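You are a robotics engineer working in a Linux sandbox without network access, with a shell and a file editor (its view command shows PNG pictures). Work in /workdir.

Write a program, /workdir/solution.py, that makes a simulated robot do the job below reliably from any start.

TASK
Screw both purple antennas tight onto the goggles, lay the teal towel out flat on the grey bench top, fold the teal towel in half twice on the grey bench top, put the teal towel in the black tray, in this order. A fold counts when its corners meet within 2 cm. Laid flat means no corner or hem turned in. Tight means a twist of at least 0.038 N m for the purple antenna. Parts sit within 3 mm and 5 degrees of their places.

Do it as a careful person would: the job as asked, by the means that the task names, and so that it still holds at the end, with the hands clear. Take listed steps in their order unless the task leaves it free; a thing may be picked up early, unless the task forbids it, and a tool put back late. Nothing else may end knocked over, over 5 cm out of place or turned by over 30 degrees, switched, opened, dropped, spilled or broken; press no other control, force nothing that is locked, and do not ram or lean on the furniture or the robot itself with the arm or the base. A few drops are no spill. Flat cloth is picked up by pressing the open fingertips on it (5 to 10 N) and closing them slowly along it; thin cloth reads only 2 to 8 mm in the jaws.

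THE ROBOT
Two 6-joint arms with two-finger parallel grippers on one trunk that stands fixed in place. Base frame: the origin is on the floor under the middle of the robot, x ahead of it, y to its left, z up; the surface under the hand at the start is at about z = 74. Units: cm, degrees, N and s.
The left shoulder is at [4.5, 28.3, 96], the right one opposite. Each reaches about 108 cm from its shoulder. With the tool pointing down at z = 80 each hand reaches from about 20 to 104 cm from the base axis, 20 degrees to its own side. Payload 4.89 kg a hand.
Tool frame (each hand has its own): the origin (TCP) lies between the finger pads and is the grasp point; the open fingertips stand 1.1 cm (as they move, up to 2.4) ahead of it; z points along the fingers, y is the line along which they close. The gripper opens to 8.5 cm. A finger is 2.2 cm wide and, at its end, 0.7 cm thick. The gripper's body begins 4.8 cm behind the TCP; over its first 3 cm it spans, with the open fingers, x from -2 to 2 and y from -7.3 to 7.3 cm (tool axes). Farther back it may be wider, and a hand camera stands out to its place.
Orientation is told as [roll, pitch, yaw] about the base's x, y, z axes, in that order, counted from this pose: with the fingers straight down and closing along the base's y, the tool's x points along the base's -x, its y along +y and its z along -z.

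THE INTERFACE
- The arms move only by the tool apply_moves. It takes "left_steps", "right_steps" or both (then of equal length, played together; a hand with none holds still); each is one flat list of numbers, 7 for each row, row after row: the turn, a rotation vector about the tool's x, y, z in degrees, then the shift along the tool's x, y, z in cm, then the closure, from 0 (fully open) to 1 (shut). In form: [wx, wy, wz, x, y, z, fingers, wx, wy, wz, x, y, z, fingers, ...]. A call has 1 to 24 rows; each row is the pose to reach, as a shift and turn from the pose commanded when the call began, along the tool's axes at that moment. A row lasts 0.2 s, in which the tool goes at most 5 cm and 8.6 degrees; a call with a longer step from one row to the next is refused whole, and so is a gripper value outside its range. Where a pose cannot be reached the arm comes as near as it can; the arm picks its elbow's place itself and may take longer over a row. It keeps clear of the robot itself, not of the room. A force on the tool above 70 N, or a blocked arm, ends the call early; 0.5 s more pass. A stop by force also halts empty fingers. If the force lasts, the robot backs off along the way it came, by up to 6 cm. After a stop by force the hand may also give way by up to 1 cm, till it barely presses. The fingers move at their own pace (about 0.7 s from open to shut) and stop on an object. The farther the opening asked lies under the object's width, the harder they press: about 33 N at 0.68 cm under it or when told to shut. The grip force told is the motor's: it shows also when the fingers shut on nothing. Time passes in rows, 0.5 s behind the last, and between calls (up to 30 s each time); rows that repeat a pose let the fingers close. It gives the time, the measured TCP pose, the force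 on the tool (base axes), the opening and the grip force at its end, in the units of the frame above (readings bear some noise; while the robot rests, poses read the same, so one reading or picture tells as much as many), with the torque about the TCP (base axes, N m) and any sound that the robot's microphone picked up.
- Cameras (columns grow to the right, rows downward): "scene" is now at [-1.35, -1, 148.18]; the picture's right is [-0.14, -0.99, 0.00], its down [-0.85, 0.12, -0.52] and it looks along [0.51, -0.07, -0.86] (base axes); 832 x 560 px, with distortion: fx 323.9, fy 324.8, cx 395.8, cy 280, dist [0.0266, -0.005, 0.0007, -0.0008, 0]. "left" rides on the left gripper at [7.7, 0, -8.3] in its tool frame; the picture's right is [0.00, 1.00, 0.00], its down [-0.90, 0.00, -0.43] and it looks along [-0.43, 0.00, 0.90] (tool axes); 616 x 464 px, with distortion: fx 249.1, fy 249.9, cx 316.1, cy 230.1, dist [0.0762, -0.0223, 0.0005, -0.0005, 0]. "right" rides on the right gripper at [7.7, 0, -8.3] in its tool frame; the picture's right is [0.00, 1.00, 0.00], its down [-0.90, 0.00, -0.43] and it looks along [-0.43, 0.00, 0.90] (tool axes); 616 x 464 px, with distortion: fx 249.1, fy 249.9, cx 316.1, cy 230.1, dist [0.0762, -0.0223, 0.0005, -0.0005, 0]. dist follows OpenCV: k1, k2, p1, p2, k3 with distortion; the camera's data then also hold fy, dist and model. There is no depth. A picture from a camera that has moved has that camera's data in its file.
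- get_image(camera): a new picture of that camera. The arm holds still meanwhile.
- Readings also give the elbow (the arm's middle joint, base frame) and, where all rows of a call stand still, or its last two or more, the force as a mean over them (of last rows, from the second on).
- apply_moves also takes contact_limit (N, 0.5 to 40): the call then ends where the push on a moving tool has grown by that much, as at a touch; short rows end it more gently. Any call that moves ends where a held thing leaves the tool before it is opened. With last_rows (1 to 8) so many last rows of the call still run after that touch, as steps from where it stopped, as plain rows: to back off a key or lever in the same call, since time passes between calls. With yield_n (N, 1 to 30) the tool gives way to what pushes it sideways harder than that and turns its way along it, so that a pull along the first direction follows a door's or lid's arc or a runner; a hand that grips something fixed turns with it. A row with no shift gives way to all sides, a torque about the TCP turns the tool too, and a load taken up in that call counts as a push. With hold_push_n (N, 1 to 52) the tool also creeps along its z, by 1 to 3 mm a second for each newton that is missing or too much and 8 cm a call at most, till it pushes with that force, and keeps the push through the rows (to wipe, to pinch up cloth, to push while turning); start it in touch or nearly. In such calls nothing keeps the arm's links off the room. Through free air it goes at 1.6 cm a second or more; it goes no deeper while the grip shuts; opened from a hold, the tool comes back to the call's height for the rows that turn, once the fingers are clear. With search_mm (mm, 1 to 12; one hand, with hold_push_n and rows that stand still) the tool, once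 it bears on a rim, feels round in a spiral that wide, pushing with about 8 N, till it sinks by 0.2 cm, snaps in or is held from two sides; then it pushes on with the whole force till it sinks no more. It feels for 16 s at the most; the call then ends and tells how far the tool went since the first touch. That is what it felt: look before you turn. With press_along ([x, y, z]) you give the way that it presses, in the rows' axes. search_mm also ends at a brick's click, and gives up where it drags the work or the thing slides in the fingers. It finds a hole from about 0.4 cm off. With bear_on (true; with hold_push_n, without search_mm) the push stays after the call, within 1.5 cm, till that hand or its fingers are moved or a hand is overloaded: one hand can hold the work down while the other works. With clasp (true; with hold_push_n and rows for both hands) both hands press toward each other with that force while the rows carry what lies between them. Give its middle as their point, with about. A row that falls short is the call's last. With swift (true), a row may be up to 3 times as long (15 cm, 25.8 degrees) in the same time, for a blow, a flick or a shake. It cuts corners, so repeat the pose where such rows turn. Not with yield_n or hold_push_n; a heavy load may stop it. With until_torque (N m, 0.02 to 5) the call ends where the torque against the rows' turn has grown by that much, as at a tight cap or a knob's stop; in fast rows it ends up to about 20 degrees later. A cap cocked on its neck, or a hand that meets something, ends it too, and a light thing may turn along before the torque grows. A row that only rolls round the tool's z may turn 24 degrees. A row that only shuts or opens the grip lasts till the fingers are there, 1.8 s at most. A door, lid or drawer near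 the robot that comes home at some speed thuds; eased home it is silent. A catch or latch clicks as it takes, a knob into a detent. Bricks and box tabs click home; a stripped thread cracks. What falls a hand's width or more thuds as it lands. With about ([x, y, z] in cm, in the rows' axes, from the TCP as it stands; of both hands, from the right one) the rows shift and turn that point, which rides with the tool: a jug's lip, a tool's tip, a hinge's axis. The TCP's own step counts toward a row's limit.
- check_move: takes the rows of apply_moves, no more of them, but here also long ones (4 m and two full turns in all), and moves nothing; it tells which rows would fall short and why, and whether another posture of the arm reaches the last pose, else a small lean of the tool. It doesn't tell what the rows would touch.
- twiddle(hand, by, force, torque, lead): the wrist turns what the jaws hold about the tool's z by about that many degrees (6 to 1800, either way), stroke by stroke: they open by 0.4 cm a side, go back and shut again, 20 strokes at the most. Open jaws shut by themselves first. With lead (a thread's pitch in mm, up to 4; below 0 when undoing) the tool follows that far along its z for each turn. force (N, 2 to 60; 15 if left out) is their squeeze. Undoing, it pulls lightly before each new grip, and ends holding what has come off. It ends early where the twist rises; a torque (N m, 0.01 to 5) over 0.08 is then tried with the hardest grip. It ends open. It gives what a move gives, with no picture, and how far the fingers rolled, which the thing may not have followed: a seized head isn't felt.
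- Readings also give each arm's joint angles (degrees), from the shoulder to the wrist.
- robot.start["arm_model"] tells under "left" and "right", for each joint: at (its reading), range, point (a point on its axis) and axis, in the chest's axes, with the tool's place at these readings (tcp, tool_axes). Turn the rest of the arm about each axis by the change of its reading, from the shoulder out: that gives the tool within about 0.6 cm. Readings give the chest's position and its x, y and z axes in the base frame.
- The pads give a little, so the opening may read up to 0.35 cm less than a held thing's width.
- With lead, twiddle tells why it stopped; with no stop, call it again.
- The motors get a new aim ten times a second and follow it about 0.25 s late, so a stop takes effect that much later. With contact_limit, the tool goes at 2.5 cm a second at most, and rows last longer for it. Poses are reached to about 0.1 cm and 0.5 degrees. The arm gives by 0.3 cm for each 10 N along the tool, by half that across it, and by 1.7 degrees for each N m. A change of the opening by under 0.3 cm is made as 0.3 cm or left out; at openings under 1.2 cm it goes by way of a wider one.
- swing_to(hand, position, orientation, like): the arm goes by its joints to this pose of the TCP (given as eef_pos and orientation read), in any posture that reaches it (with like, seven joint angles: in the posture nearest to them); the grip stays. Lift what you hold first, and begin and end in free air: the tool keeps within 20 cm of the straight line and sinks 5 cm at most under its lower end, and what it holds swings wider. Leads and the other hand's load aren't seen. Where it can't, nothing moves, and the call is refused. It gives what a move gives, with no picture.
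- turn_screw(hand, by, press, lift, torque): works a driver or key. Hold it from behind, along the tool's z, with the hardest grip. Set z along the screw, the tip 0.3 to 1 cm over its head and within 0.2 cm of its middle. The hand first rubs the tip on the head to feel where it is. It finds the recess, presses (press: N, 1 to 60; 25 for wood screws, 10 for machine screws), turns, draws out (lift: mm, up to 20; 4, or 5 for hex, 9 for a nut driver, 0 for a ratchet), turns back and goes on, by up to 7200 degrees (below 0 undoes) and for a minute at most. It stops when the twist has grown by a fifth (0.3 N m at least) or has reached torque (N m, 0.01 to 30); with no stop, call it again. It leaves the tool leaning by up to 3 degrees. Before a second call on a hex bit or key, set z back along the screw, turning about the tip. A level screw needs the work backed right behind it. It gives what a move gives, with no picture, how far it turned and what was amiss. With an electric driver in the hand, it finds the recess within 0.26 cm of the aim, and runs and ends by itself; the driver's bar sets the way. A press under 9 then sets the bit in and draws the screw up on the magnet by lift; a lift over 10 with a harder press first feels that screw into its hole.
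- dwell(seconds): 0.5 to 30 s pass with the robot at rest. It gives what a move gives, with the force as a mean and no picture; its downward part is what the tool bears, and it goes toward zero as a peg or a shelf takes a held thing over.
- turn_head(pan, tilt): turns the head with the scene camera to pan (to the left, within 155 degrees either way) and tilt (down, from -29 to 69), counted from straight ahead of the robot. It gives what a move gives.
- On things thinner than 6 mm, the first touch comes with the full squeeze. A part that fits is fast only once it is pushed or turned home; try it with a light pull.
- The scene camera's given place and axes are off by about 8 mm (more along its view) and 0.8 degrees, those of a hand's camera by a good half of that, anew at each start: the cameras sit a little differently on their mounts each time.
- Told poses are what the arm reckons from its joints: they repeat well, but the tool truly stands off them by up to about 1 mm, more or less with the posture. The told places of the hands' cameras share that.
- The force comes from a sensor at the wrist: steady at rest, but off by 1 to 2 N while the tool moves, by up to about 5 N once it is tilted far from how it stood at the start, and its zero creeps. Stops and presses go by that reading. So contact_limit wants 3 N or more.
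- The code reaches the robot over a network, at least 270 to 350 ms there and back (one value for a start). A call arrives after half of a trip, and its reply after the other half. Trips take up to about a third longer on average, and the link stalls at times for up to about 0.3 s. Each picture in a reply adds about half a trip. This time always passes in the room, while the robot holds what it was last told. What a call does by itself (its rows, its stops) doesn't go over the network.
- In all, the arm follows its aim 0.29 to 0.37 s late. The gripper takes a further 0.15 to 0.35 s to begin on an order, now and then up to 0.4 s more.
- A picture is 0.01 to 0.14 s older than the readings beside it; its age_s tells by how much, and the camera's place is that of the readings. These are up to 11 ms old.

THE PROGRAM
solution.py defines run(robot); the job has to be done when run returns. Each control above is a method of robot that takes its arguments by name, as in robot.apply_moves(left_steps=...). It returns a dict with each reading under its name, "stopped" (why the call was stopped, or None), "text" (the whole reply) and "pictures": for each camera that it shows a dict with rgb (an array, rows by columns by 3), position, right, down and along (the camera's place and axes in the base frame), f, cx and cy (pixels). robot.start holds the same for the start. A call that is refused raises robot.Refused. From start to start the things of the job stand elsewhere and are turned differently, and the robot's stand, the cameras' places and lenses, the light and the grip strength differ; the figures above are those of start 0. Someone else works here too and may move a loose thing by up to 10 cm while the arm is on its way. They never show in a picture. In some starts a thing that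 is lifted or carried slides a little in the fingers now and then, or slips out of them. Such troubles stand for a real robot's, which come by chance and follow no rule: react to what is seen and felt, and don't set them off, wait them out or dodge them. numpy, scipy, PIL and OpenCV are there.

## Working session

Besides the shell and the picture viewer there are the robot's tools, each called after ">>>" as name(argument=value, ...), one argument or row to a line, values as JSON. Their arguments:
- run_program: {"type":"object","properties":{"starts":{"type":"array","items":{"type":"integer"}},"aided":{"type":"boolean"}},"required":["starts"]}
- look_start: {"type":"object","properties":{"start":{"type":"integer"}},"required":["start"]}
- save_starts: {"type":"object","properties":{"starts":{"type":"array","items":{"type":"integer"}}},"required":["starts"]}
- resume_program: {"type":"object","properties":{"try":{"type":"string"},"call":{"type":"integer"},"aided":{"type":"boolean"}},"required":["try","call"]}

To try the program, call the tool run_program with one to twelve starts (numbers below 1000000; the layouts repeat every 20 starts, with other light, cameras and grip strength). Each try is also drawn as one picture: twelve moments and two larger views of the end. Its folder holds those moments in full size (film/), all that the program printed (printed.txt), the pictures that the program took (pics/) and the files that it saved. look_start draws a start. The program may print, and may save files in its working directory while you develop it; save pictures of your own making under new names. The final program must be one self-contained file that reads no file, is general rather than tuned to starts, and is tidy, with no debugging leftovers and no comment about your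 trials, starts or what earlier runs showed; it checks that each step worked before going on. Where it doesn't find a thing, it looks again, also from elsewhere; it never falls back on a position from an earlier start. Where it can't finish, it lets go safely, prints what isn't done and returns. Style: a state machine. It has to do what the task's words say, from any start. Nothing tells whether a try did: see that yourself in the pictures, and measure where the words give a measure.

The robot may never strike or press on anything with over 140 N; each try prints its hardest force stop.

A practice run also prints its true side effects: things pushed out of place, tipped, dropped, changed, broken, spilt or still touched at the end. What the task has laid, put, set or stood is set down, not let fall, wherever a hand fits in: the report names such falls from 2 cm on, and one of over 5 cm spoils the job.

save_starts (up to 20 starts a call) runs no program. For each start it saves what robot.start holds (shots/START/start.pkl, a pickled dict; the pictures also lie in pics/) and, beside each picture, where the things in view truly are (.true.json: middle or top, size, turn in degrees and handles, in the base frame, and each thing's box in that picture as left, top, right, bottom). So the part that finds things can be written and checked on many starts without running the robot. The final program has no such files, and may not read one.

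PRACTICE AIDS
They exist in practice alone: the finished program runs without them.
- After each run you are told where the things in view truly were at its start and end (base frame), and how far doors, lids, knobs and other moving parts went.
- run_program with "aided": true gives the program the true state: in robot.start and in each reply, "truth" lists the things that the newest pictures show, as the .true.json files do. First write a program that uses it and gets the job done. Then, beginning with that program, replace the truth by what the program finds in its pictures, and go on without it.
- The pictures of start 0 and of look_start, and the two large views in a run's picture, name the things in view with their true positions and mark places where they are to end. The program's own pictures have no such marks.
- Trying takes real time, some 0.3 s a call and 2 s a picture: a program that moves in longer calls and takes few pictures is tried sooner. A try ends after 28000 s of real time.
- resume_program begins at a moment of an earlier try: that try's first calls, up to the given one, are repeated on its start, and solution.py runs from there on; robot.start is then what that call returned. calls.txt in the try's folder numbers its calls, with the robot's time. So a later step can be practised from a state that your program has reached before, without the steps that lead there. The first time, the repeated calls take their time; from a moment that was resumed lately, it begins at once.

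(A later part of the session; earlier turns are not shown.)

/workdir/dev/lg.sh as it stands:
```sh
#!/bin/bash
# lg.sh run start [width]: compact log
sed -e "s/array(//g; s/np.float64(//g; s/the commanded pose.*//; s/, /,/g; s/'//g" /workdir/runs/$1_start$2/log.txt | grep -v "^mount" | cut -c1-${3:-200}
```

```bash
cd /workdir; for s in 3 10 11 13 15 16 17 9 1 0 7 6; do echo "== $s"; dev/lg.sh 042 $s 150 | awk '/^FOLD1/{p=1} p' | grep -E "^(START|FLIP|REGRIP|BACK|  low|LAID|FOLD2|SGRIP|HANG|OVER|STOWED|NOOK|JIG|SETB|STOP)" | sed 's/ F [0-9.]*$//; s/ (0\.[0-9]*,[0-9.]*)$//'; done
```

```text
== 3
START C(1.0 0.1 0.4) D(0.3 -0.3 0.4) B(-27.3 -0.7 1.4) A(-29.4 -0.4 0.3) max 30.4
FLIP C(0.5 0.7 0.5) D(-0.3 0.3 0.5) B(7.2 3.2 1.3) A(6.6 4.5 1.7) max 8.1
REGRIP C(0.6 0.8 0.5) D(-0.3 0.3 0.5) B(7.1 4.0 4.5) A(5.9 4.6 4.9) max 8.2
BACK C(0.6 0.8 0.5) D(-0.3 0.3 0.5) B(-6.2 4.3 11.9) A(-7.1 5.2 12.4) max 8.9
  low 0.2 0.7
LAID C(0.8 0.7 0.8) D(-0.2 0.3 0.4) B(0.0 0.9 3.4) A(-0.9 1.8 3.8) max 2.0
FOLD2 C(0.9 1.0 0.6) D(-0.3 0.4 0.5) B(0.5 -0.5 1.9) A(0.3 -0.0 3.2) max 1.6
SGRIP C(0.9 0.9 4.8) D(0.9 1.0 3.0) B(1.1 -0.6 4.7) A(0.8 -1.1 6.2) max 2.1
HANG C(-11.5 2.3 36.2) D(-10.4 0.5 35.4) B(-11.5 1.3 37.5) A(-13.7 2.0 38.1) max 3.7
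OVER C(-92.9 5.6 27.1) D(-91.5 4.1 26.3) B(-92.7 4.7 28.3) A(-94.9 5.0 28.9) max 3.5
STOWED C(-0.2 0.8 5.2) D(0.1 -0.1 2.9) B(0.1 -0.4 5.8) A(-0.9 -0.4 7.3) max 1.4
NOOK C(-3.0 4.1 2.6) D(-3.2 4.3 1.6) B(-2.4 2.3 2.0) A(-1.8 2.9 4.7) max 2.1
JIG C(-0.6 1.4 1.5) D(-1.1 0.6 1.2) B(-0.3 0.1 0.7) A(-0.0 0.4 2.6) max 1.3
== 10
START C(0.1 -0.2 0.4) D(0.7 -0.1 1.2) B(-28.4 0.1 0.9) A(-29.4 -0.1 0.3) max 30.0
FLIP C(-0.4 -0.1 0.4) D(0.2 -0.0 1.2) B(5.4 4.1 0.7) A(4.6 3.8 1.7) max 7.2
REGRIP C(-0.4 -0.1 0.4) D(0.2 0.1 1.2) B(4.6 4.7 4.5) A(4.1 5.2 5.9) max 7.0
BACK C(-0.4 -0.1 0.4) D(0.2 0.1 1.2) B(-6.3 4.4 11.9) A(-6.7 4.9 13.4) max 8.4
  low -0.1 0.2
LAID C(-0.4 -0.1 0.3) D(0.3 -0.0 1.0) B(-0.5 0.5 3.3) A(-1.0 0.9 4.7) max 1.6
FOLD2 C(-0.3 0.1 0.3) D(0.6 0.3 1.0) B(-1.2 -0.7 2.3) A(0.3 -0.5 2.9) max 2.0
SGRIP C(0.2 -0.2 0.8) D(0.1 -0.3 2.8) B(-1.3 -0.5 5.8) A(-0.4 -0.3 6.6) max 1.5
HANG C(-7.4 -2.9 13.0) D(-11.3 -1.0 37.8) B(-14.3 1.0 38.5) A(-14.0 2.0 39.3) max 8.2
OVER C(-81.6 6.4 3.7) D(-84.8 8.3 28.6) B(-88.1 9.9 29.5) A(-88.0 11.0 30.1) max 7.8
STOWED C(-5.6 8.6 0.7) D(-0.7 -1.8 0.8) B(-1.3 -0.4 5.7) A(-0.9 0.2 6.3) max 11.4
NOOK C(-8.3 12.3 0.7) D(-3.0 2.7 0.8) B(-3.2 1.8 2.0) A(-2.1 1.9 2.1) max 12.1
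JIG C(-5.5 8.8 0.7) D(-0.6 0.5 0.7) B(-1.1 0.1 1.4) A(-0.1 0.1 1.4) max 10.2
== 11
== 13
START C(-0.1 -0.7 0.4) D(0.9 -0.2 0.9) B(-28.0 -1.0 0.9) A(-29.9 -1.0 0.4) max 30.8
FLIP C(-1.4 -0.2 0.4) D(-0.1 0.2 0.9) B(5.6 3.3 0.5) A(5.1 4.2 2.2) max 7.9
REGRIP C(-1.4 -0.2 0.4) D(0.0 0.3 0.9) B(5.5 4.0 3.4) A(4.4 4.5 5.5) max 8.1
BACK C(-1.4 -0.2 0.4) D(0.0 0.3 0.9) B(-3.2 4.3 10.9) A(-4.3 5.2 13.1) max 6.5
  low -0.5 0.2
LAID C(-1.4 -0.2 0.4) D(0.0 0.3 0.9) B(-0.7 0.3 2.4) A(-1.6 1.1 4.6) max 1.8
FOLD2 C(-1.4 -0.2 0.4) D(0.0 0.3 0.9) B(-2.4 -0.8 1.9) A(-1.6 0.2 3.3) max 2.6
SGRIP C(0.1 1.2 1.1) D(-1.0 0.1 4.4) B(-0.2 0.2 5.9) A(-0.9 1.0 8.3) max 1.5
HANG C(-10.4 -2.1 36.0) D(-13.1 -0.5 37.3) B(-13.5 1.4 38.5) A(-15.3 3.5 38.3) max 7.4
OVER C(-80.3 -5.8 26.7) D(-83.5 -5.0 28.1) B(-84.6 -3.1 29.4) A(-86.8 -1.8 28.9) max 7.7
STOWED C(0.9 0.5 0.7) D(-0.1 0.0 3.6) B(0.0 1.2 6.7) A(-1.6 2.6 7.9) max 3.2
NOOK C(-0.9 5.8 0.7) D(-3.1 3.5 2.2) B(-1.2 4.9 4.2) A(-2.3 4.3 6.5) max 3.3
JIG C(-0.0 0.9 0.7) D(-0.1 0.1 2.5) B(1.6 -0.9 5.6) A(0.3 -1.5 7.1) max 2.5
== 15
START C(-0.0 -0.5 0.3) D(0.6 -0.2 1.0) B(-28.0 -0.8 0.9) A(-29.7 -0.4 0.6) max 30.2
FLIP C(-1.0 0.1 0.3) D(-0.1 0.3 0.8) B(7.4 5.0 0.5) A(5.5 5.2 1.4) max 9.7
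REGRIP C(-1.0 0.1 0.3) D(-0.1 0.3 0.9) B(6.7 5.2 3.4) A(5.1 5.9 5.2) max 9.3
BACK C(-1.0 0.1 0.3) D(-0.1 0.3 0.9) B(-6.4 4.5 10.9) A(-7.8 5.6 12.8) max 9.3
  low -0.4 0.3
LAID C(-1.0 0.1 0.3) D(-0.1 0.3 0.8) B(-0.9 0.7 2.4) A(-2.3 1.8 4.3) max 2.6
FOLD2 C(-1.1 -0.0 0.3) D(-0.2 0.2 0.8) B(1.1 1.0 1.3) A(1.0 1.6 3.4) max 2.7
SGRIP C(0.5 2.1 1.2) D(0.3 1.2 3.2) B(1.2 1.3 2.6) A(0.4 1.4 6.1) max 1.1
HANG C(-1.9 -7.0 15.3) D(-10.3 -0.3 36.0) B(-10.3 1.1 36.9) A(-13.3 2.5 37.6) max 14.8
OVER C(-77.4 -7.1 4.9) D(-83.8 -7.9 26.8) B(-83.8 -6.5 27.7) A(-86.8 -5.1 28.4) max 9.7
STOWED C(-3.2 9.0 0.7) D(0.4 1.1 2.2) B(0.7 0.8 3.7) A(-1.0 1.6 5.8) max 9.1
NOOK C(-7.0 12.6 0.7) D(-5.6 2.4 0.9) B(-5.1 1.7 1.3) A(-2.7 3.0 3.0) max 11.1
JIG C(-2.7 8.6 0.7) D(-2.4 -0.1 0.7) B(-1.1 0.0 0.7) A(-0.1 0.1 3.1) max 8.9
== 16
START C(0.0 -0.4 0.3) D(0.8 -0.1 1.0) B(-27.9 -0.2 0.9) A(-29.6 -0.6 0.5) max 30.4
FLIP C(-0.6 0.2 0.3) D(0.4 0.6 1.0) B(5.8 3.2 0.8) A(5.5 3.9 1.6) max 7.2
REGRIP C(-0.5 0.2 0.3) D(0.5 0.7 1.0) B(5.1 4.3 4.2) A(4.6 4.2 4.7) max 6.9
BACK C(-0.5 0.2 0.3) D(0.4 0.7 1.0) B(-6.4 4.7 11.8) A(-7.0 4.9 12.4) max 8.5
  low -0.1 0.4
LAID C(-0.5 0.2 0.3) D(0.4 0.7 1.0) B(-0.5 0.9 3.2) A(-1.1 1.1 3.8) max 1.5
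FOLD2 C(-0.5 0.2 0.3) D(0.4 0.7 0.6) B(0.5 -0.3 1.4) A(1.9 0.8 1.8) max 2.5
SGRIP C(-0.2 0.6 2.6) D(1.0 1.2 3.6) B(1.2 0.3 5.6) A(0.3 1.1 6.5) max 1.4
HANG C(-10.9 -0.8 36.9) D(-10.4 0.9 37.7) B(-12.4 1.4 39.1) A(-13.0 2.6 38.5) max 4.0
OVER C(-93.6 -9.5 28.2) D(-93.2 -7.8 29.0) B(-95.2 -7.6 30.4) A(-96.2 -6.4 29.7) max 4.0
STOWED C(-0.9 -0.4 2.7) D(-0.0 0.7 4.2) B(-1.0 0.4 6.4) A(-1.6 1.5 6.6) max 2.0
NOOK C(-3.8 2.1 1.0) D(-2.6 3.4 1.1) B(-2.4 1.6 2.6) A(-2.0 2.1 3.6) max 1.8
JIG C(-2.9 0.1 1.0) D(-0.9 0.7 0.7) B(-0.8 0.1 2.5) A(-0.1 0.1 2.7) max 2.8
== 17
START C(0.1 -0.6 0.3) D(0.7 -0.3 0.9) B(-28.0 -1.4 0.9) A(-29.5 -1.2 0.5) max 30.2
FLIP C(-1.5 -0.4 0.3) D(-0.4 -0.8 0.8) B(6.3 4.2 1.2) A(5.1 5.0 2.4) max 9.0
REGRIP C(-1.5 -0.4 0.3) D(-0.4 -0.7 0.8) B(6.0 4.0 3.5) A(4.5 4.8 5.3) max 8.7
BACK C(-1.5 -0.4 0.3) D(-0.4 -0.7 0.8) B(-2.9 4.0 11.2) A(-4.3 5.3 13.0) max 7.2
  low -0.7 -0.7
LAID C(-1.5 -0.4 0.3) D(-0.4 -0.8 0.8) B(-0.6 -0.9 2.6) A(-2.0 0.4 4.4) max 2.0
FOLD2 C(-1.5 -0.4 0.3) D(-0.4 -0.8 0.9) B(-1.7 -1.3 2.2) A(-1.9 -0.2 4.1) max 1.6
SGRIP C(-1.5 0.2 4.1) D(-0.9 0.6 5.0) B(-1.7 -0.6 7.4) A(-1.7 0.3 7.8) max 1.4
HANG C(-13.3 0.8 37.6) D(-13.5 1.9 38.0) B(-16.0 2.3 39.0) A(-15.8 3.4 38.7) max 3.6
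OVER C(-88.4 1.1 28.4) D(-88.7 2.1 28.8) B(-91.2 2.2 29.8) A(-91.0 3.4 29.4) max 3.5
STOWED C(-0.8 0.7 3.7) D(-0.5 1.3 4.8) B(-2.3 1.0 6.9) A(-2.1 2.2 7.1) max 2.0
NOOK C(-2.8 3.5 2.7) D(-2.4 3.3 3.2) B(-4.4 2.9 6.0) A(-4.1 3.6 6.2) max 2.1
JIG C(0.0 0.0 2.8) D(-0.1 0.1 3.3) B(-1.3 -1.6 6.2) A(-1.1 -0.9 6.6) max 2.1
== 9
START C(0.4 -0.2 0.6) D(0.7 -0.1 1.7) B(-27.4 -0.5 1.2) A(-29.4 -0.0 0.3) max 30.1
FLIP C(-0.4 0.2 0.6) D(0.1 0.3 1.3) B(7.9 4.1 0.7) A(7.0 4.7 1.6) max 9.2
REGRIP C(-0.3 0.3 0.6) D(0.2 0.4 1.3) B(7.7 4.3 2.7) A(6.9 4.7 5.1) max 8.9
BACK C(-0.3 0.3 0.6) D(0.2 0.4 1.3) B(-2.8 4.1 9.9) A(-3.5 4.6 12.5) max 5.6
  low -0.4 0.5
LAID C(-0.3 0.2 0.3) D(0.2 0.4 0.8) B(-0.1 0.3 1.3) A(-0.8 0.9 3.8) max 1.1
FOLD2 C(-0.3 0.4 0.5) D(0.3 0.6 1.2) B(-0.7 -0.4 2.0) A(-0.7 0.2 3.7) max 1.3
SGRIP C(1.1 1.7 1.3) D(0.4 0.5 3.4) B(0.8 1.2 5.7) A(-1.5 -0.2 6.3) max 3.2
HANG C(-8.9 -2.9 9.7) D(-11.7 0.7 36.6) B(-12.1 3.7 37.2) A(-14.6 2.4 37.1) max 7.7
OVER C(-80.0 -0.6 1.3) D(-82.8 7.8 27.8) B(-83.9 10.2 28.4) A(-85.9 8.5 28.2) max 11.5
STOWED C(-7.0 4.8 0.6) D(0.2 -1.2 1.9) B(0.5 1.4 5.7) A(-1.7 0.2 6.1) max 9.4
NOOK C(-8.0 10.1 0.7) D(1.4 5.8 1.5) B(-0.2 4.7 2.4) A(-2.5 3.6 2.9) max 10.4
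JIG C(-6.9 4.4 0.7) D(-0.0 0.3 0.7) B(0.0 0.1 3.2) A(-0.6 0.1 3.6) max 8.2
== 1
START C(0.4 -0.0 0.3) D(0.4 -0.4 1.1) B(-28.1 -0.5 0.9) A(-29.5 -0.5 0.3) max 29.9
FLIP C(-0.2 0.4 0.3) D(0.4 0.6 0.7) B(6.2 3.4 0.7) A(5.8 4.1 1.8) max 7.1
REGRIP C(-0.2 0.4 0.3) D(0.4 0.7 0.7) B(6.2 3.6 3.2) A(5.4 3.9 4.6) max 7.2
BACK C(-0.2 0.4 0.3) D(0.4 0.7 0.7) B(-5.9 4.1 10.6) A(-6.5 4.6 12.0) max 7.9
  low 0.0 0.5
LAID C(-0.2 0.4 0.3) D(0.4 0.7 0.7) B(0.1 0.5 2.1) A(-0.5 0.9 3.4) max 0.9
FOLD2 C(-0.2 0.4 0.3) D(0.4 0.7 0.7) B(0.5 0.9 1.3) A(0.6 1.2 4.0) max 1.1
SGRIP C(1.2 2.6 0.9) D(1.0 1.7 3.9) B(0.5 1.3 4.3) A(0.5 0.1 7.4) max 2.7
HANG C(-4.3 -0.1 13.1) D(-11.1 2.3 36.9) B(-11.8 1.9 36.9) A(-14.6 3.2 39.0) max 10.8
OVER C(-90.3 0.4 4.2) D(-98.1 5.1 27.7) B(-98.9 4.7 27.8) A(-101.8 5.9 29.8) max 12.7
STOWED C(-3.2 13.7 0.7) D(1.0 1.1 3.6) B(0.3 0.8 3.9) A(-0.8 0.6 7.5) max 13.3
NOOK C(-5.4 18.3 0.6) D(-1.8 3.9 1.8) B(-1.2 4.4 1.8) A(-1.6 2.0 4.8) max 16.8
JIG C(-3.8 16.2 0.6) D(-0.2 0.5 1.7) B(0.0 1.2 0.7) A(-0.1 0.1 3.0) max 16.5
== 0
START C(0.5 -0.3 0.7) D(0.9 0.1 2.0) B(-27.3 -1.1 1.1) A(-29.1 -0.7 0.3) max 30.0
FLIP C(0.0 0.4 0.5) D(0.8 1.0 1.5) B(7.3 4.7 0.9) A(6.6 4.4 1.7) max 8.5
REGRIP C(0.1 0.4 0.4) D(0.9 1.0 1.4) B(7.0 4.8 3.6) A(6.3 5.2 5.0) max 8.2
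BACK C(0.1 0.4 0.4) D(0.9 1.0 1.4) B(-6.0 4.2 11.2) A(-6.6 4.7 12.6) max 8.4
  low 0.2 0.6
LAID C(0.1 0.4 0.3) D(0.9 1.0 1.1) B(0.1 0.7 2.6) A(-0.5 1.2 4.0) max 1.4
FOLD2 C(0.1 0.4 0.3) D(1.0 1.1 1.2) B(-0.8 0.0 1.5) A(0.0 0.5 2.6) max 2.1
SGRIP C(1.8 1.8 1.3) D(1.0 2.6 5.3) B(-0.2 1.3 4.6) A(0.4 -0.4 5.0) max 3.1
HANG C(-15.1 -11.7 11.6) D(-10.5 2.7 35.3) B(-12.0 1.8 35.5) A(-12.4 1.1 37.0) max 15.1
OVER C(-76.4 -16.4 2.3) D(-80.6 -4.2 26.3) B(-82.0 -5.3 26.5) A(-82.3 -5.9 28.1) max 12.9
STOWED C(0.7 11.1 0.7) D(0.1 0.2 3.7) B(-0.3 0.4 4.1) A(-0.2 -0.9 5.4) max 12.0
NOOK C(-1.0 16.9 0.7) D(0.9 6.8 2.3) B(-1.9 4.5 2.4) A(-1.6 3.7 4.6) max 13.3
JIG C(0.9 10.9 0.7) D(0.0 0.7 3.2) B(-0.1 0.3 2.2) A(0.4 -0.1 4.0) max 11.0
== 7
START C(-0.4 -0.9 0.3) D(0.9 0.2 0.9) B(-27.2 -1.0 1.9) A(-29.3 -0.9 0.9) max 30.3
FLIP C(-0.2 0.1 0.3) D(1.0 1.2 0.9) B(5.6 3.4 0.7) A(5.8 4.2 1.4) max 7.3
REGRIP C(-0.2 0.1 0.3) D(1.0 1.2 0.8) B(5.1 4.0 4.0) A(4.6 4.5 4.9) max 6.7
BACK C(-0.2 0.1 0.3) D(1.0 1.2 0.8) B(-3.4 4.4 11.7) A(-3.7 4.8 12.6) max 6.0
  low 0.1 0.7
LAID C(-0.2 0.1 0.3) D(1.0 1.2 0.8) B(-0.4 0.9 3.1) A(-0.6 1.4 4.0) max 1.6
FOLD2 C(-0.2 0.1 0.3) D(1.0 1.2 0.9) B(-0.7 -0.0 2.1) A(0.1 0.2 2.5) max 2.1
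SGRIP C(0.5 0.7 1.8) D(1.1 1.8 4.6) B(0.6 0.9 5.5) A(0.5 0.7 6.2) max 1.2
HANG C(-9.6 -0.9 36.0) D(-11.6 2.4 37.3) B(-12.7 2.3 37.9) A(-13.4 2.5 38.2) max 5.1
OVER C(-84.8 2.2 26.8) D(-87.0 5.3 28.0) B(-88.0 4.7 28.6) A(-88.4 5.2 28.9) max 4.7
STOWED C(0.7 -1.0 1.1) D(0.7 0.8 4.8) B(0.0 0.2 5.5) A(-0.0 0.7 6.3) max 1.8
NOOK C(-2.9 2.7 1.5) D(-1.2 4.4 3.3) B(-2.6 2.7 3.5) A(-1.8 2.9 4.0) max 2.4
JIG C(-0.1 0.1 2.2) D(0.7 -0.1 4.6) B(-0.6 -1.4 4.7) A(0.5 -1.2 5.5) max 1.8
== 6
START C(0.4 -0.1 0.4) D(0.9 -0.2 3.1) B(-26.9 -0.5 0.9) A(-29.4 -0.1 0.9) max 30.3
FLIP C(-0.5 -0.0 0.3) D(1.2 0.7 1.5) B(6.7 3.9 0.8) A(6.8 4.6 1.4) max 8.6
REGRIP C(-0.5 0.1 0.3) D(1.3 0.7 1.4) B(6.3 4.4 3.8) A(5.9 4.8 4.5) max 8.0
BACK C(-0.5 0.1 0.3) D(1.2 0.7 1.4) B(-3.5 4.4 11.5) A(-3.6 4.9 12.2) max 6.4
  low 0.7 0.5
LAID C(-0.5 -0.0 0.3) D(1.3 0.6 1.2) B(0.2 0.7 2.9) A(0.0 1.2 3.6) max 1.9
FOLD2 C(-0.5 -0.0 0.3) D(1.2 0.7 1.3) B(-0.5 -0.2 2.1) A(0.0 0.2 2.9) max 1.9
STOP the arm fell short t: 305.2 | left_eef_pos: [42.03,50.13,104.08] | left_orientation: [-0.4,-0.1,-0.4] | left_ft_force: [0.3,-0.4,0.6] | left_mean
SETBACK the fingers met something on their way down t 305.2 [42.03,50.13,104.08] [-0.4,-0.1,-0.4] F [0.3,-0.4,0.6] w 8.52 gf 0.0  t 305.2 [56.63,34.87
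```

```bash
cd /workdir; ls; ls src dev; wc -l src/*.py dev/e31.py dev/util.py; cat dev/build.sh
```

```text
__pycache__
dev
pics
runs
shots
solution.py
src
start0
v
dev:
base0.py
before_scene.py
build.sh
col.py
crop.py
e1.py
e10.py
e11.py
e12.py
e13.py
e14.py
e15.py
e16.py
e17.py
e18.py
e19.py
e2.py
e20.py
e21.py
e22.py
e23.py
e24.py
e25.py
e26.py
e27.py
e28.py
e29.py
e3.py
e30.py
e31.py
e4.py
e5.py
e6.py
e7.py
e8.py
e9.py
f2.py
f3.py
fix.py
g_towel_029.py
g_towel_032.py
g_towel_old.py
last.sh
lg.sh
load.py
lookpics.py
looks.py
mont.py
nth.py
pick.py
t1.py
t2.py
t3.py
t4.py
t5.py
t_mount.py
t_mount2.py
util.py

src:
a_head.py
b_view.py
c_arms.py
d_cloth.py
g_towel.py
   81 src/a_head.py
  126 src/b_view.py
  160 src/c_arms.py
  151 src/d_cloth.py
  329 src/g_towel.py
  111 dev/e31.py
   46 dev/util.py
 1004 total
#!/bin/bash
# build.sh experiment.py... : library + dev helpers + experiment
cd /workdir; cat src/[a-y]_*.py dev/util.py $(for f in "$@"; do echo dev/$f; done) > solution.py; python3 -m py_compile solution.py; date
```

```bash
cd /workdir; cat src/a_head.py src/b_view.py src/c_arms.py
```

```text
"""Screw two antennas onto video goggles, then spread, fold and stow a towel.

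Lengths are in cm, angles in degrees, forces in N; places are in the base frame.
"""
import itertools

import cv2
import numpy as np
from scipy import ndimage, optimize, spatial
from scipy.spatial.transform import Rotation

LEFT, RIGHT = "left", "right"
HANDS = (LEFT, RIGHT)
SIDE = {LEFT: 1.0, RIGHT: -1.0}
UP = np.array([0.0, 0.0, 1.0])
FINGERS_DOWN = np.diag([-1.0, 1.0, -1.0])

# The gripper.
JAW_MAX = 8.5
PAD_HALF_WIDTH = 1.1
TIP_OPEN, TIP_SHUT = 1.1, 2.4
CAMERA_OUT = 7.7

# The arm: from the TCP to the wrist, the wrist's two offsets, and the two long links nearly stretched.
HAND_LENGTH, WRIST_BACK, WRIST_OFFSET, ARM_SPAN = 24.2, 10.0, 13.4, 80.0

# The things of the job.
TOWEL_LONG, TOWEL_SHORT, CLOTH = 43.8, 29.4, 0.3


class Setback(Exception):
    """A step did not work; the state machine decides how to go on."""


# ---------------------------------------------------------------- geometry

def wrap(angle, period=360.0):
    return (angle + period / 2) % period - period / 2


def norm(v):
    return float(np.linalg.norm(v))


def unit(v):
    return np.asarray(v, float) / max(norm(v), 1e-9)


def azimuth(v):
    return float(np.degrees(np.arctan2(v[1], v[0])))


def heading(angle):
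    return np.array([np.cos(np.radians(angle)), np.sin(np.radians(angle))])


def at(xy, z):
    return np.array([xy[0], xy[1], z], float)


def turn(axis, angle):
    return Rotation.from_rotvec(unit(axis) * angle, degrees=True).as_matrix()


def attitude(yaw=0.0, tilt=0.0, toward=0.0):
    """Tool axes: turned by yaw, the fingers tilted from straight down toward an azimuth."""
    return turn(at(heading(toward - 90.0), 0.0), tilt) @ turn(UP, yaw) @ FINGERS_DOWN


def split_attitude(axes):
    """The yaw and the tilt (a level rotation vector) that make up these tool axes."""
    axis = np.cross(UP, -axes[:, 2])
    tilt = unit(axis) * np.degrees(np.arctan2(norm(axis), -axes[2, 2]))
    level = Rotation.from_rotvec(-tilt, degrees=True).as_matrix() @ axes @ FINGERS_DOWN
    return azimuth(level[:, 0]), tilt


def tip_length(opening):
    """How far the fingertips stand ahead of the TCP."""
    return TIP_SHUT - (TIP_SHUT - TIP_OPEN) * (opening / JAW_MAX) ** 2.2


# ---------------------------------------------------------------- pictures

# Each paint as a direction in the plane of (log R/G, log B/G), with the spread
# of that direction and the least strength that counts.
PAINTS = {
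    "teal": (181.0, 13.0, 0.30),
    "purple": (61.0, 20.0, 0.40),
    "gold": (-77.0, 10.0, 0.38),
    "wood": (-57.0, 11.0, 0.24),
    "orange": (-40.0, 14.0, 0.50),
}


class View:
    """A picture with its camera; mount corrects the camera's told pose."""

    def __init__(self, picture, mount=None):
        self.rgb = picture["rgb"]
        self.lens = np.array([[picture["f"], 0, picture["cx"]],
                              [0, picture.get("fy", picture["f"]), picture["cy"]], [0, 0, 1.0]])
        self.dist = np.array(picture.get("dist", np.zeros(5)), float)
        told = np.column_stack([picture["right"], picture["down"], picture["along"]])
        self.axes = Rotation.from_matrix(told).as_matrix()
        self.position = np.array(picture["position"], float)
        if mount is not None:
            self.position = self.position + self.axes @ mount[:3]
            self.axes = self.axes @ Rotation.from_rotvec(mount[3:], degrees=True).as_matrix()
        smooth = cv2.GaussianBlur(self.rgb.astype(np.float32), (0, 0), 0.8) + 6.0
        self.light = smooth.mean(axis=2)
        self.chroma = np.log(smooth[..., [0, 2]] / smooth[..., 1:2])
        grey = (np.linalg.norm(self.chroma, axis=2) < 0.25) & (self.light > 55) & (self.light < 235)
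        self.grey = 120.0
        if grey.sum() > 2000:
            self.chroma -= np.median(self.chroma[grey], axis=0)
            self.grey = float(np.median(self.light[grey]))

    def pixels(self, in_camera):
        """Pixels of points given in the camera's own axes."""
        depth = np.maximum(in_camera[..., 2], 1e-3)
        x, y = in_camera[..., 0] / depth, in_camera[..., 1] / depth
        k1, k2, p1, p2, k3 = self.dist
        r2 = np.minimum(x * x + y * y, 3.5)
        gain = 1 + r2 * (k1 + r2 * (k2 + r2 * k3))
        u = x * gain + 2 * p1 * x * y + p2 * (r2 + 2 * x * x)
        v = y * gain + 2 * p2 * x * y + p1 * (r2 + 2 * y * y)
        return np.stack([u, v], axis=-1) * np.diag(self.lens)[:2] + self.lens[:2, 2]

    def project(self, points):
        return self.pixels((np.asarray(points, float) - self.position) @ self.axes)

    def rays(self, pixels):
        flat = cv2.undistortPoints(np.array(pixels, float).reshape(-1, 1, 2), self.lens, self.dist)
        return np.column_stack([flat.reshape(-1, 2), np.ones(len(flat))]) @ self.axes.T

    def on_plane(self, pixels, z):
        """The places (x, y) at height z that these pixels show."""
        rays = self.rays(pixels)
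        reach = (z - self.position[2]) / np.minimum(rays[:, 2:], -1e-3)
        return (self.position + rays * reach)[:, :2]

    def paint(self, name):
        direction, spread, least = PAINTS[name]
        a, b = self.chroma[..., 0], self.chroma[..., 1]
        off = np.abs(wrap(np.degrees(np.arctan2(b, a)) - direction))
        return (off < spread) & (np.hypot(a, b) > least) & (self.light > 0.2 * self.grey)

    def blobs(self, name, least):
        """The pixels (column, row) of each patch of a paint, the largest first."""
        mask = cv2.morphologyEx(self.paint(name).astype(np.uint8), cv2.MORPH_CLOSE, np.ones((3, 3), np.uint8))
        labels, count = ndimage.label(ndimage.binary_fill_holes(mask))
        sizes = np.bincount(labels.ravel())
        order = sorted((k for k in range(1, count + 1) if sizes[k] >= least), key=lambda k: -sizes[k])
        return [np.argwhere(labels == k)[:, ::-1].astype(float) for k in order]


def sample(image, pixels):
    """Values of an image between its pixels."""
    return ndimage.map_coordinates(image, [pixels[..., 1], pixels[..., 0]], order=1, mode="nearest")


def pad_outline(opening):
    """Points on the rims of the two open pads, with the way out of the pad, in the tool frame."""
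    points, outward = [], []
    for y in (-opening / 2, opening / 2):
        for x in np.linspace(-0.75, 0.75, 10):
            points.append((x, y, TIP_OPEN))
            outward.append((0, 0, 1))
        for z in np.linspace(TIP_OPEN - 3.3, TIP_OPEN - 0.5, 10):
            points += [(-PAD_HALF_WIDTH, y, z), (PAD_HALF_WIDTH, y, z)]
            outward += [(-1, 0, 0), (1, 0, 0)]
    return np.array(points, float), np.array(outward, float)


def fit_mount(view, tcp, axes, opening):
    """The hand camera's mounting error (shift, turn) from where it sees the pads; also the fit's contrast."""
    points, outward = pad_outline(opening)
    rim = (points @ axes.T + tcp - view.position) @ view.axes
    beyond = rim + 0.01 * outward @ axes.T @ view.axes
    along = view.pixels(rim + 0.01 * np.cross(outward, (0, 1, 0)) @ axes.T @ view.axes) - view.pixels(rim)
    normal = np.stack([-along[:, 1], along[:, 0]], axis=1) / np.linalg.norm(along, axis=1, keepdims=True)
    normal *= np.sign(np.sum(normal * (view.pixels(beyond) - view.pixels(rim)), axis=1))[:, None]

    def contrast(pixels, image, step):
        inside, outside = sample(image, pixels - step * normal), sample(image, pixels + step * normal)
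        return (outside - inside) / (outside + inside)

    steps = np.arange(-1.5, 1.51, 0.1)
    shifts = np.stack(np.meshgrid(steps[3:-3], steps[3:-3], steps, indexing="ij"), axis=-1).reshape(-1, 3)
    scores = np.minimum(contrast(view.pixels(rim - shifts[:, None]), view.light, 2.5), 0.3).mean(axis=1)
    mount = np.concatenate([shifts[np.argmax(scores)], np.zeros(3)])

    def seen(m):
        return view.pixels((rim - m[:3]) @ Rotation.from_rotvec(m[3:], degrees=True).as_matrix())

    offsets = np.arange(-4.0, 4.01, 0.1)
    for _ in range(2):
        probes = seen(mount) + offsets[:, None, None] * normal
        slope = sample(view.light, probes + normal) - sample(view.light, probes - normal)
        edges = probes[np.argmax(slope, axis=0), np.arange(len(rim))]
        mount = optimize.least_squares(
            lambda m: np.concatenate([np.sum((seen(m) - edges) * normal, axis=1) / 0.3, m[3:] / (0.15, 0.15, 0.5)]),
            mount, loss="soft_l1").x
    misfit = np.abs(np.sum((seen(mount) - edges) * normal, axis=1))
    return mount, float(np.mean(misfit < 0.8))



# ---------------------------------------------------------------- the arms

class Pose:
    """A place and attitude of a TCP, with the jaws' opening."""

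    def __init__(self, position, axes, opening):
        self.position, self.axes, self.opening = np.array(position, float), axes, float(opening)

    def but(self, position=None, axes=None, opening=None, shift=(0, 0, 0)):
        return Pose((self.position if position is None else np.array(position, float)) + shift,
                    self.axes if axes is None else axes, self.opening if opening is None else opening)


class Arms:
    """Moves the two hands between poses of the base frame and takes their pictures."""

    def __init__(self, robot):
        self.robot = robot
        self.reading = robot.dwell(seconds=0.5)
        self.aim = {hand: self.measured(hand) for hand in HANDS}
        self.mount = {}
        self.root = {hand: np.array([6.0, 42.0 * SIDE[hand], 0.0]) + self.reading["chest position"] for hand in HANDS}

    def measured(self, hand, opening=None):
        axes = Rotation.from_euler("xyz", self.reading[hand + "_orientation"], degrees=True).as_matrix()
        return Pose(self.reading[hand + "_eef_pos"], axes @ FINGERS_DOWN,
                    min(self.width(hand), JAW_MAX) if opening is None else opening)

    def width(self, hand):
        return self.reading[hand + "_gripper_width"]

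    def force(self, hand):
        return np.array(self.reading[hand + "_ft_force"], float)

    def yaw(self, hand):
        return split_attitude(self.aim[hand].axes)[0]

    def facing(self, hand, position):
        """The yaw at which the wrist stands in the middle of its range."""
        out = position[:2] - self.root[hand][:2]
        return azimuth(out) + SIDE[hand] * np.degrees(np.arcsin(min(1.0, WRIST_OFFSET / norm(out))))

    def wrist_turn(self, hand, position, yaw):
        return wrap(yaw - self.facing(hand, position))

    def easier_yaw(self, hand, place, yaw, later_place=None, later_turn=0.0):
        """The yaw or its opposite, whichever leaves the wrist more room here and after a later turn."""
        swing = 0.0 if later_place is None else wrap(self.facing(hand, later_place) - self.facing(hand, place))

        def strain(choice):
            now = self.wrist_turn(hand, place, choice)
            return max(abs(now), abs(now + later_turn - swing))

        return min((yaw, yaw + 180.0), key=strain)

    def reaches(self, hand, position, axes=FINGERS_DOWN):
        wrist = position - HAND_LENGTH * axes[:, 2]
        across = at(heading(self.facing(hand, wrist) + 90.0), 0.0)
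        wrist = wrist + WRIST_BACK * unit(np.cross(across, axes[:, 2])) + SIDE[hand] * WRIST_OFFSET * across
        return norm(wrist - self.root[hand]) < ARM_SPAN

    def upright(self, hand, position, yaw, opening):
        """A pose with the fingers down, or leaning outward as little as the arm's reach demands."""
        position = np.array(position, float)
        for tilt in range(0, 65, 5):
            axes = attitude(yaw, tilt, self.facing(hand, position))
            if self.reaches(hand, position, axes):
                return Pose(position, axes, opening)
        raise Setback("a place is out of reach")

    def paths(self, goals, step, least=1):
        """Rows that lead the hands through their poses in step, the wrists staying within their range."""
        goals = {hand: goal if isinstance(goal, list) else [goal] for hand, goal in goals.items()}
        rows, last = {hand: [] for hand in goals}, dict(self.aim)
        for k in range(max(map(len, goals.values()))):
            legs, count = {}, least
            for hand, poses in goals.items():
                goal = poses[min(k, len(poses) - 1)]
                start, end = self.coordinates(hand, last[hand]), self.coordinates(hand, goal)
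                legs[hand], last[hand] = (start, end - start), goal
                shift, rotation = norm((end - start)[:3]), norm((end - start)[3:6])
                only_rolls = len(goals) == 1 and norm((end - start)[:5]) < 1e-6
                count = max(count, int(np.ceil(max(shift / step, rotation / (22.0 if only_rolls else 7.6)))))
            for hand, (start, change) in legs.items():
                for q in start + change * np.arange(1, count + 1)[:, None] / count:
                    lean = Rotation.from_rotvec([q[3], q[4], 0], degrees=True).as_matrix()
                    rows[hand].append(Pose(q[:3], lean @ attitude(q[5]), q[6] if least > 1 else last[hand].opening))
        return rows

    def coordinates(self, hand, pose):
        yaw, tilt = split_attitude(pose.axes)
        yaw = self.facing(hand, pose.position) + self.wrist_turn(hand, pose.position, yaw)
        return np.concatenate([pose.position, tilt[:2], [yaw, pose.opening]])

    def numbers(self, hand, rows):
        base, flat = self.aim[hand], []
        for row in rows:
            flat += [*Rotation.from_matrix(base.axes.T @ row.axes).as_rotvec(degrees=True),
                     *(base.axes.T @ (row.position - base.position)), np.clip(1 - row.opening / JAW_MAX, 0, 1)]
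        return [float(value) for value in flat]

    def note(self, reply, hands=()):
        """Take in a reply; the named hands are aimed anew at where they stand."""
        self.reading = reply
        for hand in hands:
            self.aim[hand] = self.measured(hand, self.aim[hand].opening)
        return reply

    def rest(self, seconds=0.5, hands=()):
        self.note(self.robot.dwell(seconds=seconds), hands)

    def miss(self, hand, pose):
        """How far the hand stands from a pose: cm, degrees."""
        now = self.measured(hand)
        return np.array([norm(now.position - pose.position),
                         np.degrees(Rotation.from_matrix(now.axes.T @ pose.axes).magnitude())])

    def play(self, rows, **options):
        """Play the hands' rows together; returns why they ended early, or None."""
        length = len(next(iter(rows.values())))
        size = int(np.ceil(length / np.ceil(length / 24)))
        for first in range(0, length, size):
            part = {hand: poses[first:first + size] for hand, poses in rows.items()}
            steps = {hand + "_steps": self.numbers(hand, poses) for hand, poses in part.items()}
            self.reading = reply = self.robot.apply_moves(**steps, **options)
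            self.aim.update({hand: poses[-1] for hand, poses in part.items()})
            stopped = reply["stopped"]
            if stopped or "hold_push_n" in options:
                self.note(reply, part)
            elif any(np.any(self.miss(hand, self.aim[hand]) > (1.2, 4.0)) for hand in part):
                self.note(reply, part)
                stopped = "the arm fell short"
            if stopped:
                log("STOP", stopped[:140], reply["text"][:0 if "left the tool" in stopped else 900].replace("\n", " | "))  # dev
                return stopped
        return None

    def move(self, goals, step=4.5):
        """Move through free air; goals maps each hand to a pose or a list of poses."""
        stopped = self.play(self.paths(goals, step))
        if stopped:
            raise Setback("a move was stopped: " + stopped)

    def settle(self, goals):
        """Stand at these poses exactly, whatever the last touch left in the arms' aim."""
        for _ in range(3):
            off = [hand for hand, pose in goals.items() if np.any(self.miss(hand, pose) > (0.12, 0.6))]
            if not off:
                return
            self.rest(hands=off)
            self.move({hand: goals[hand] for hand in off})

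    def jaws(self, openings, rows=1, **options):
        goals = {hand: self.aim[hand].but(opening=width) for hand, width in openings.items()}
        return self.play(self.paths(goals, 1.0, least=rows), **options)

    def view(self, camera):
        return View(self.robot.get_image(camera=camera)["pictures"][camera], self.mount.get(camera))
```

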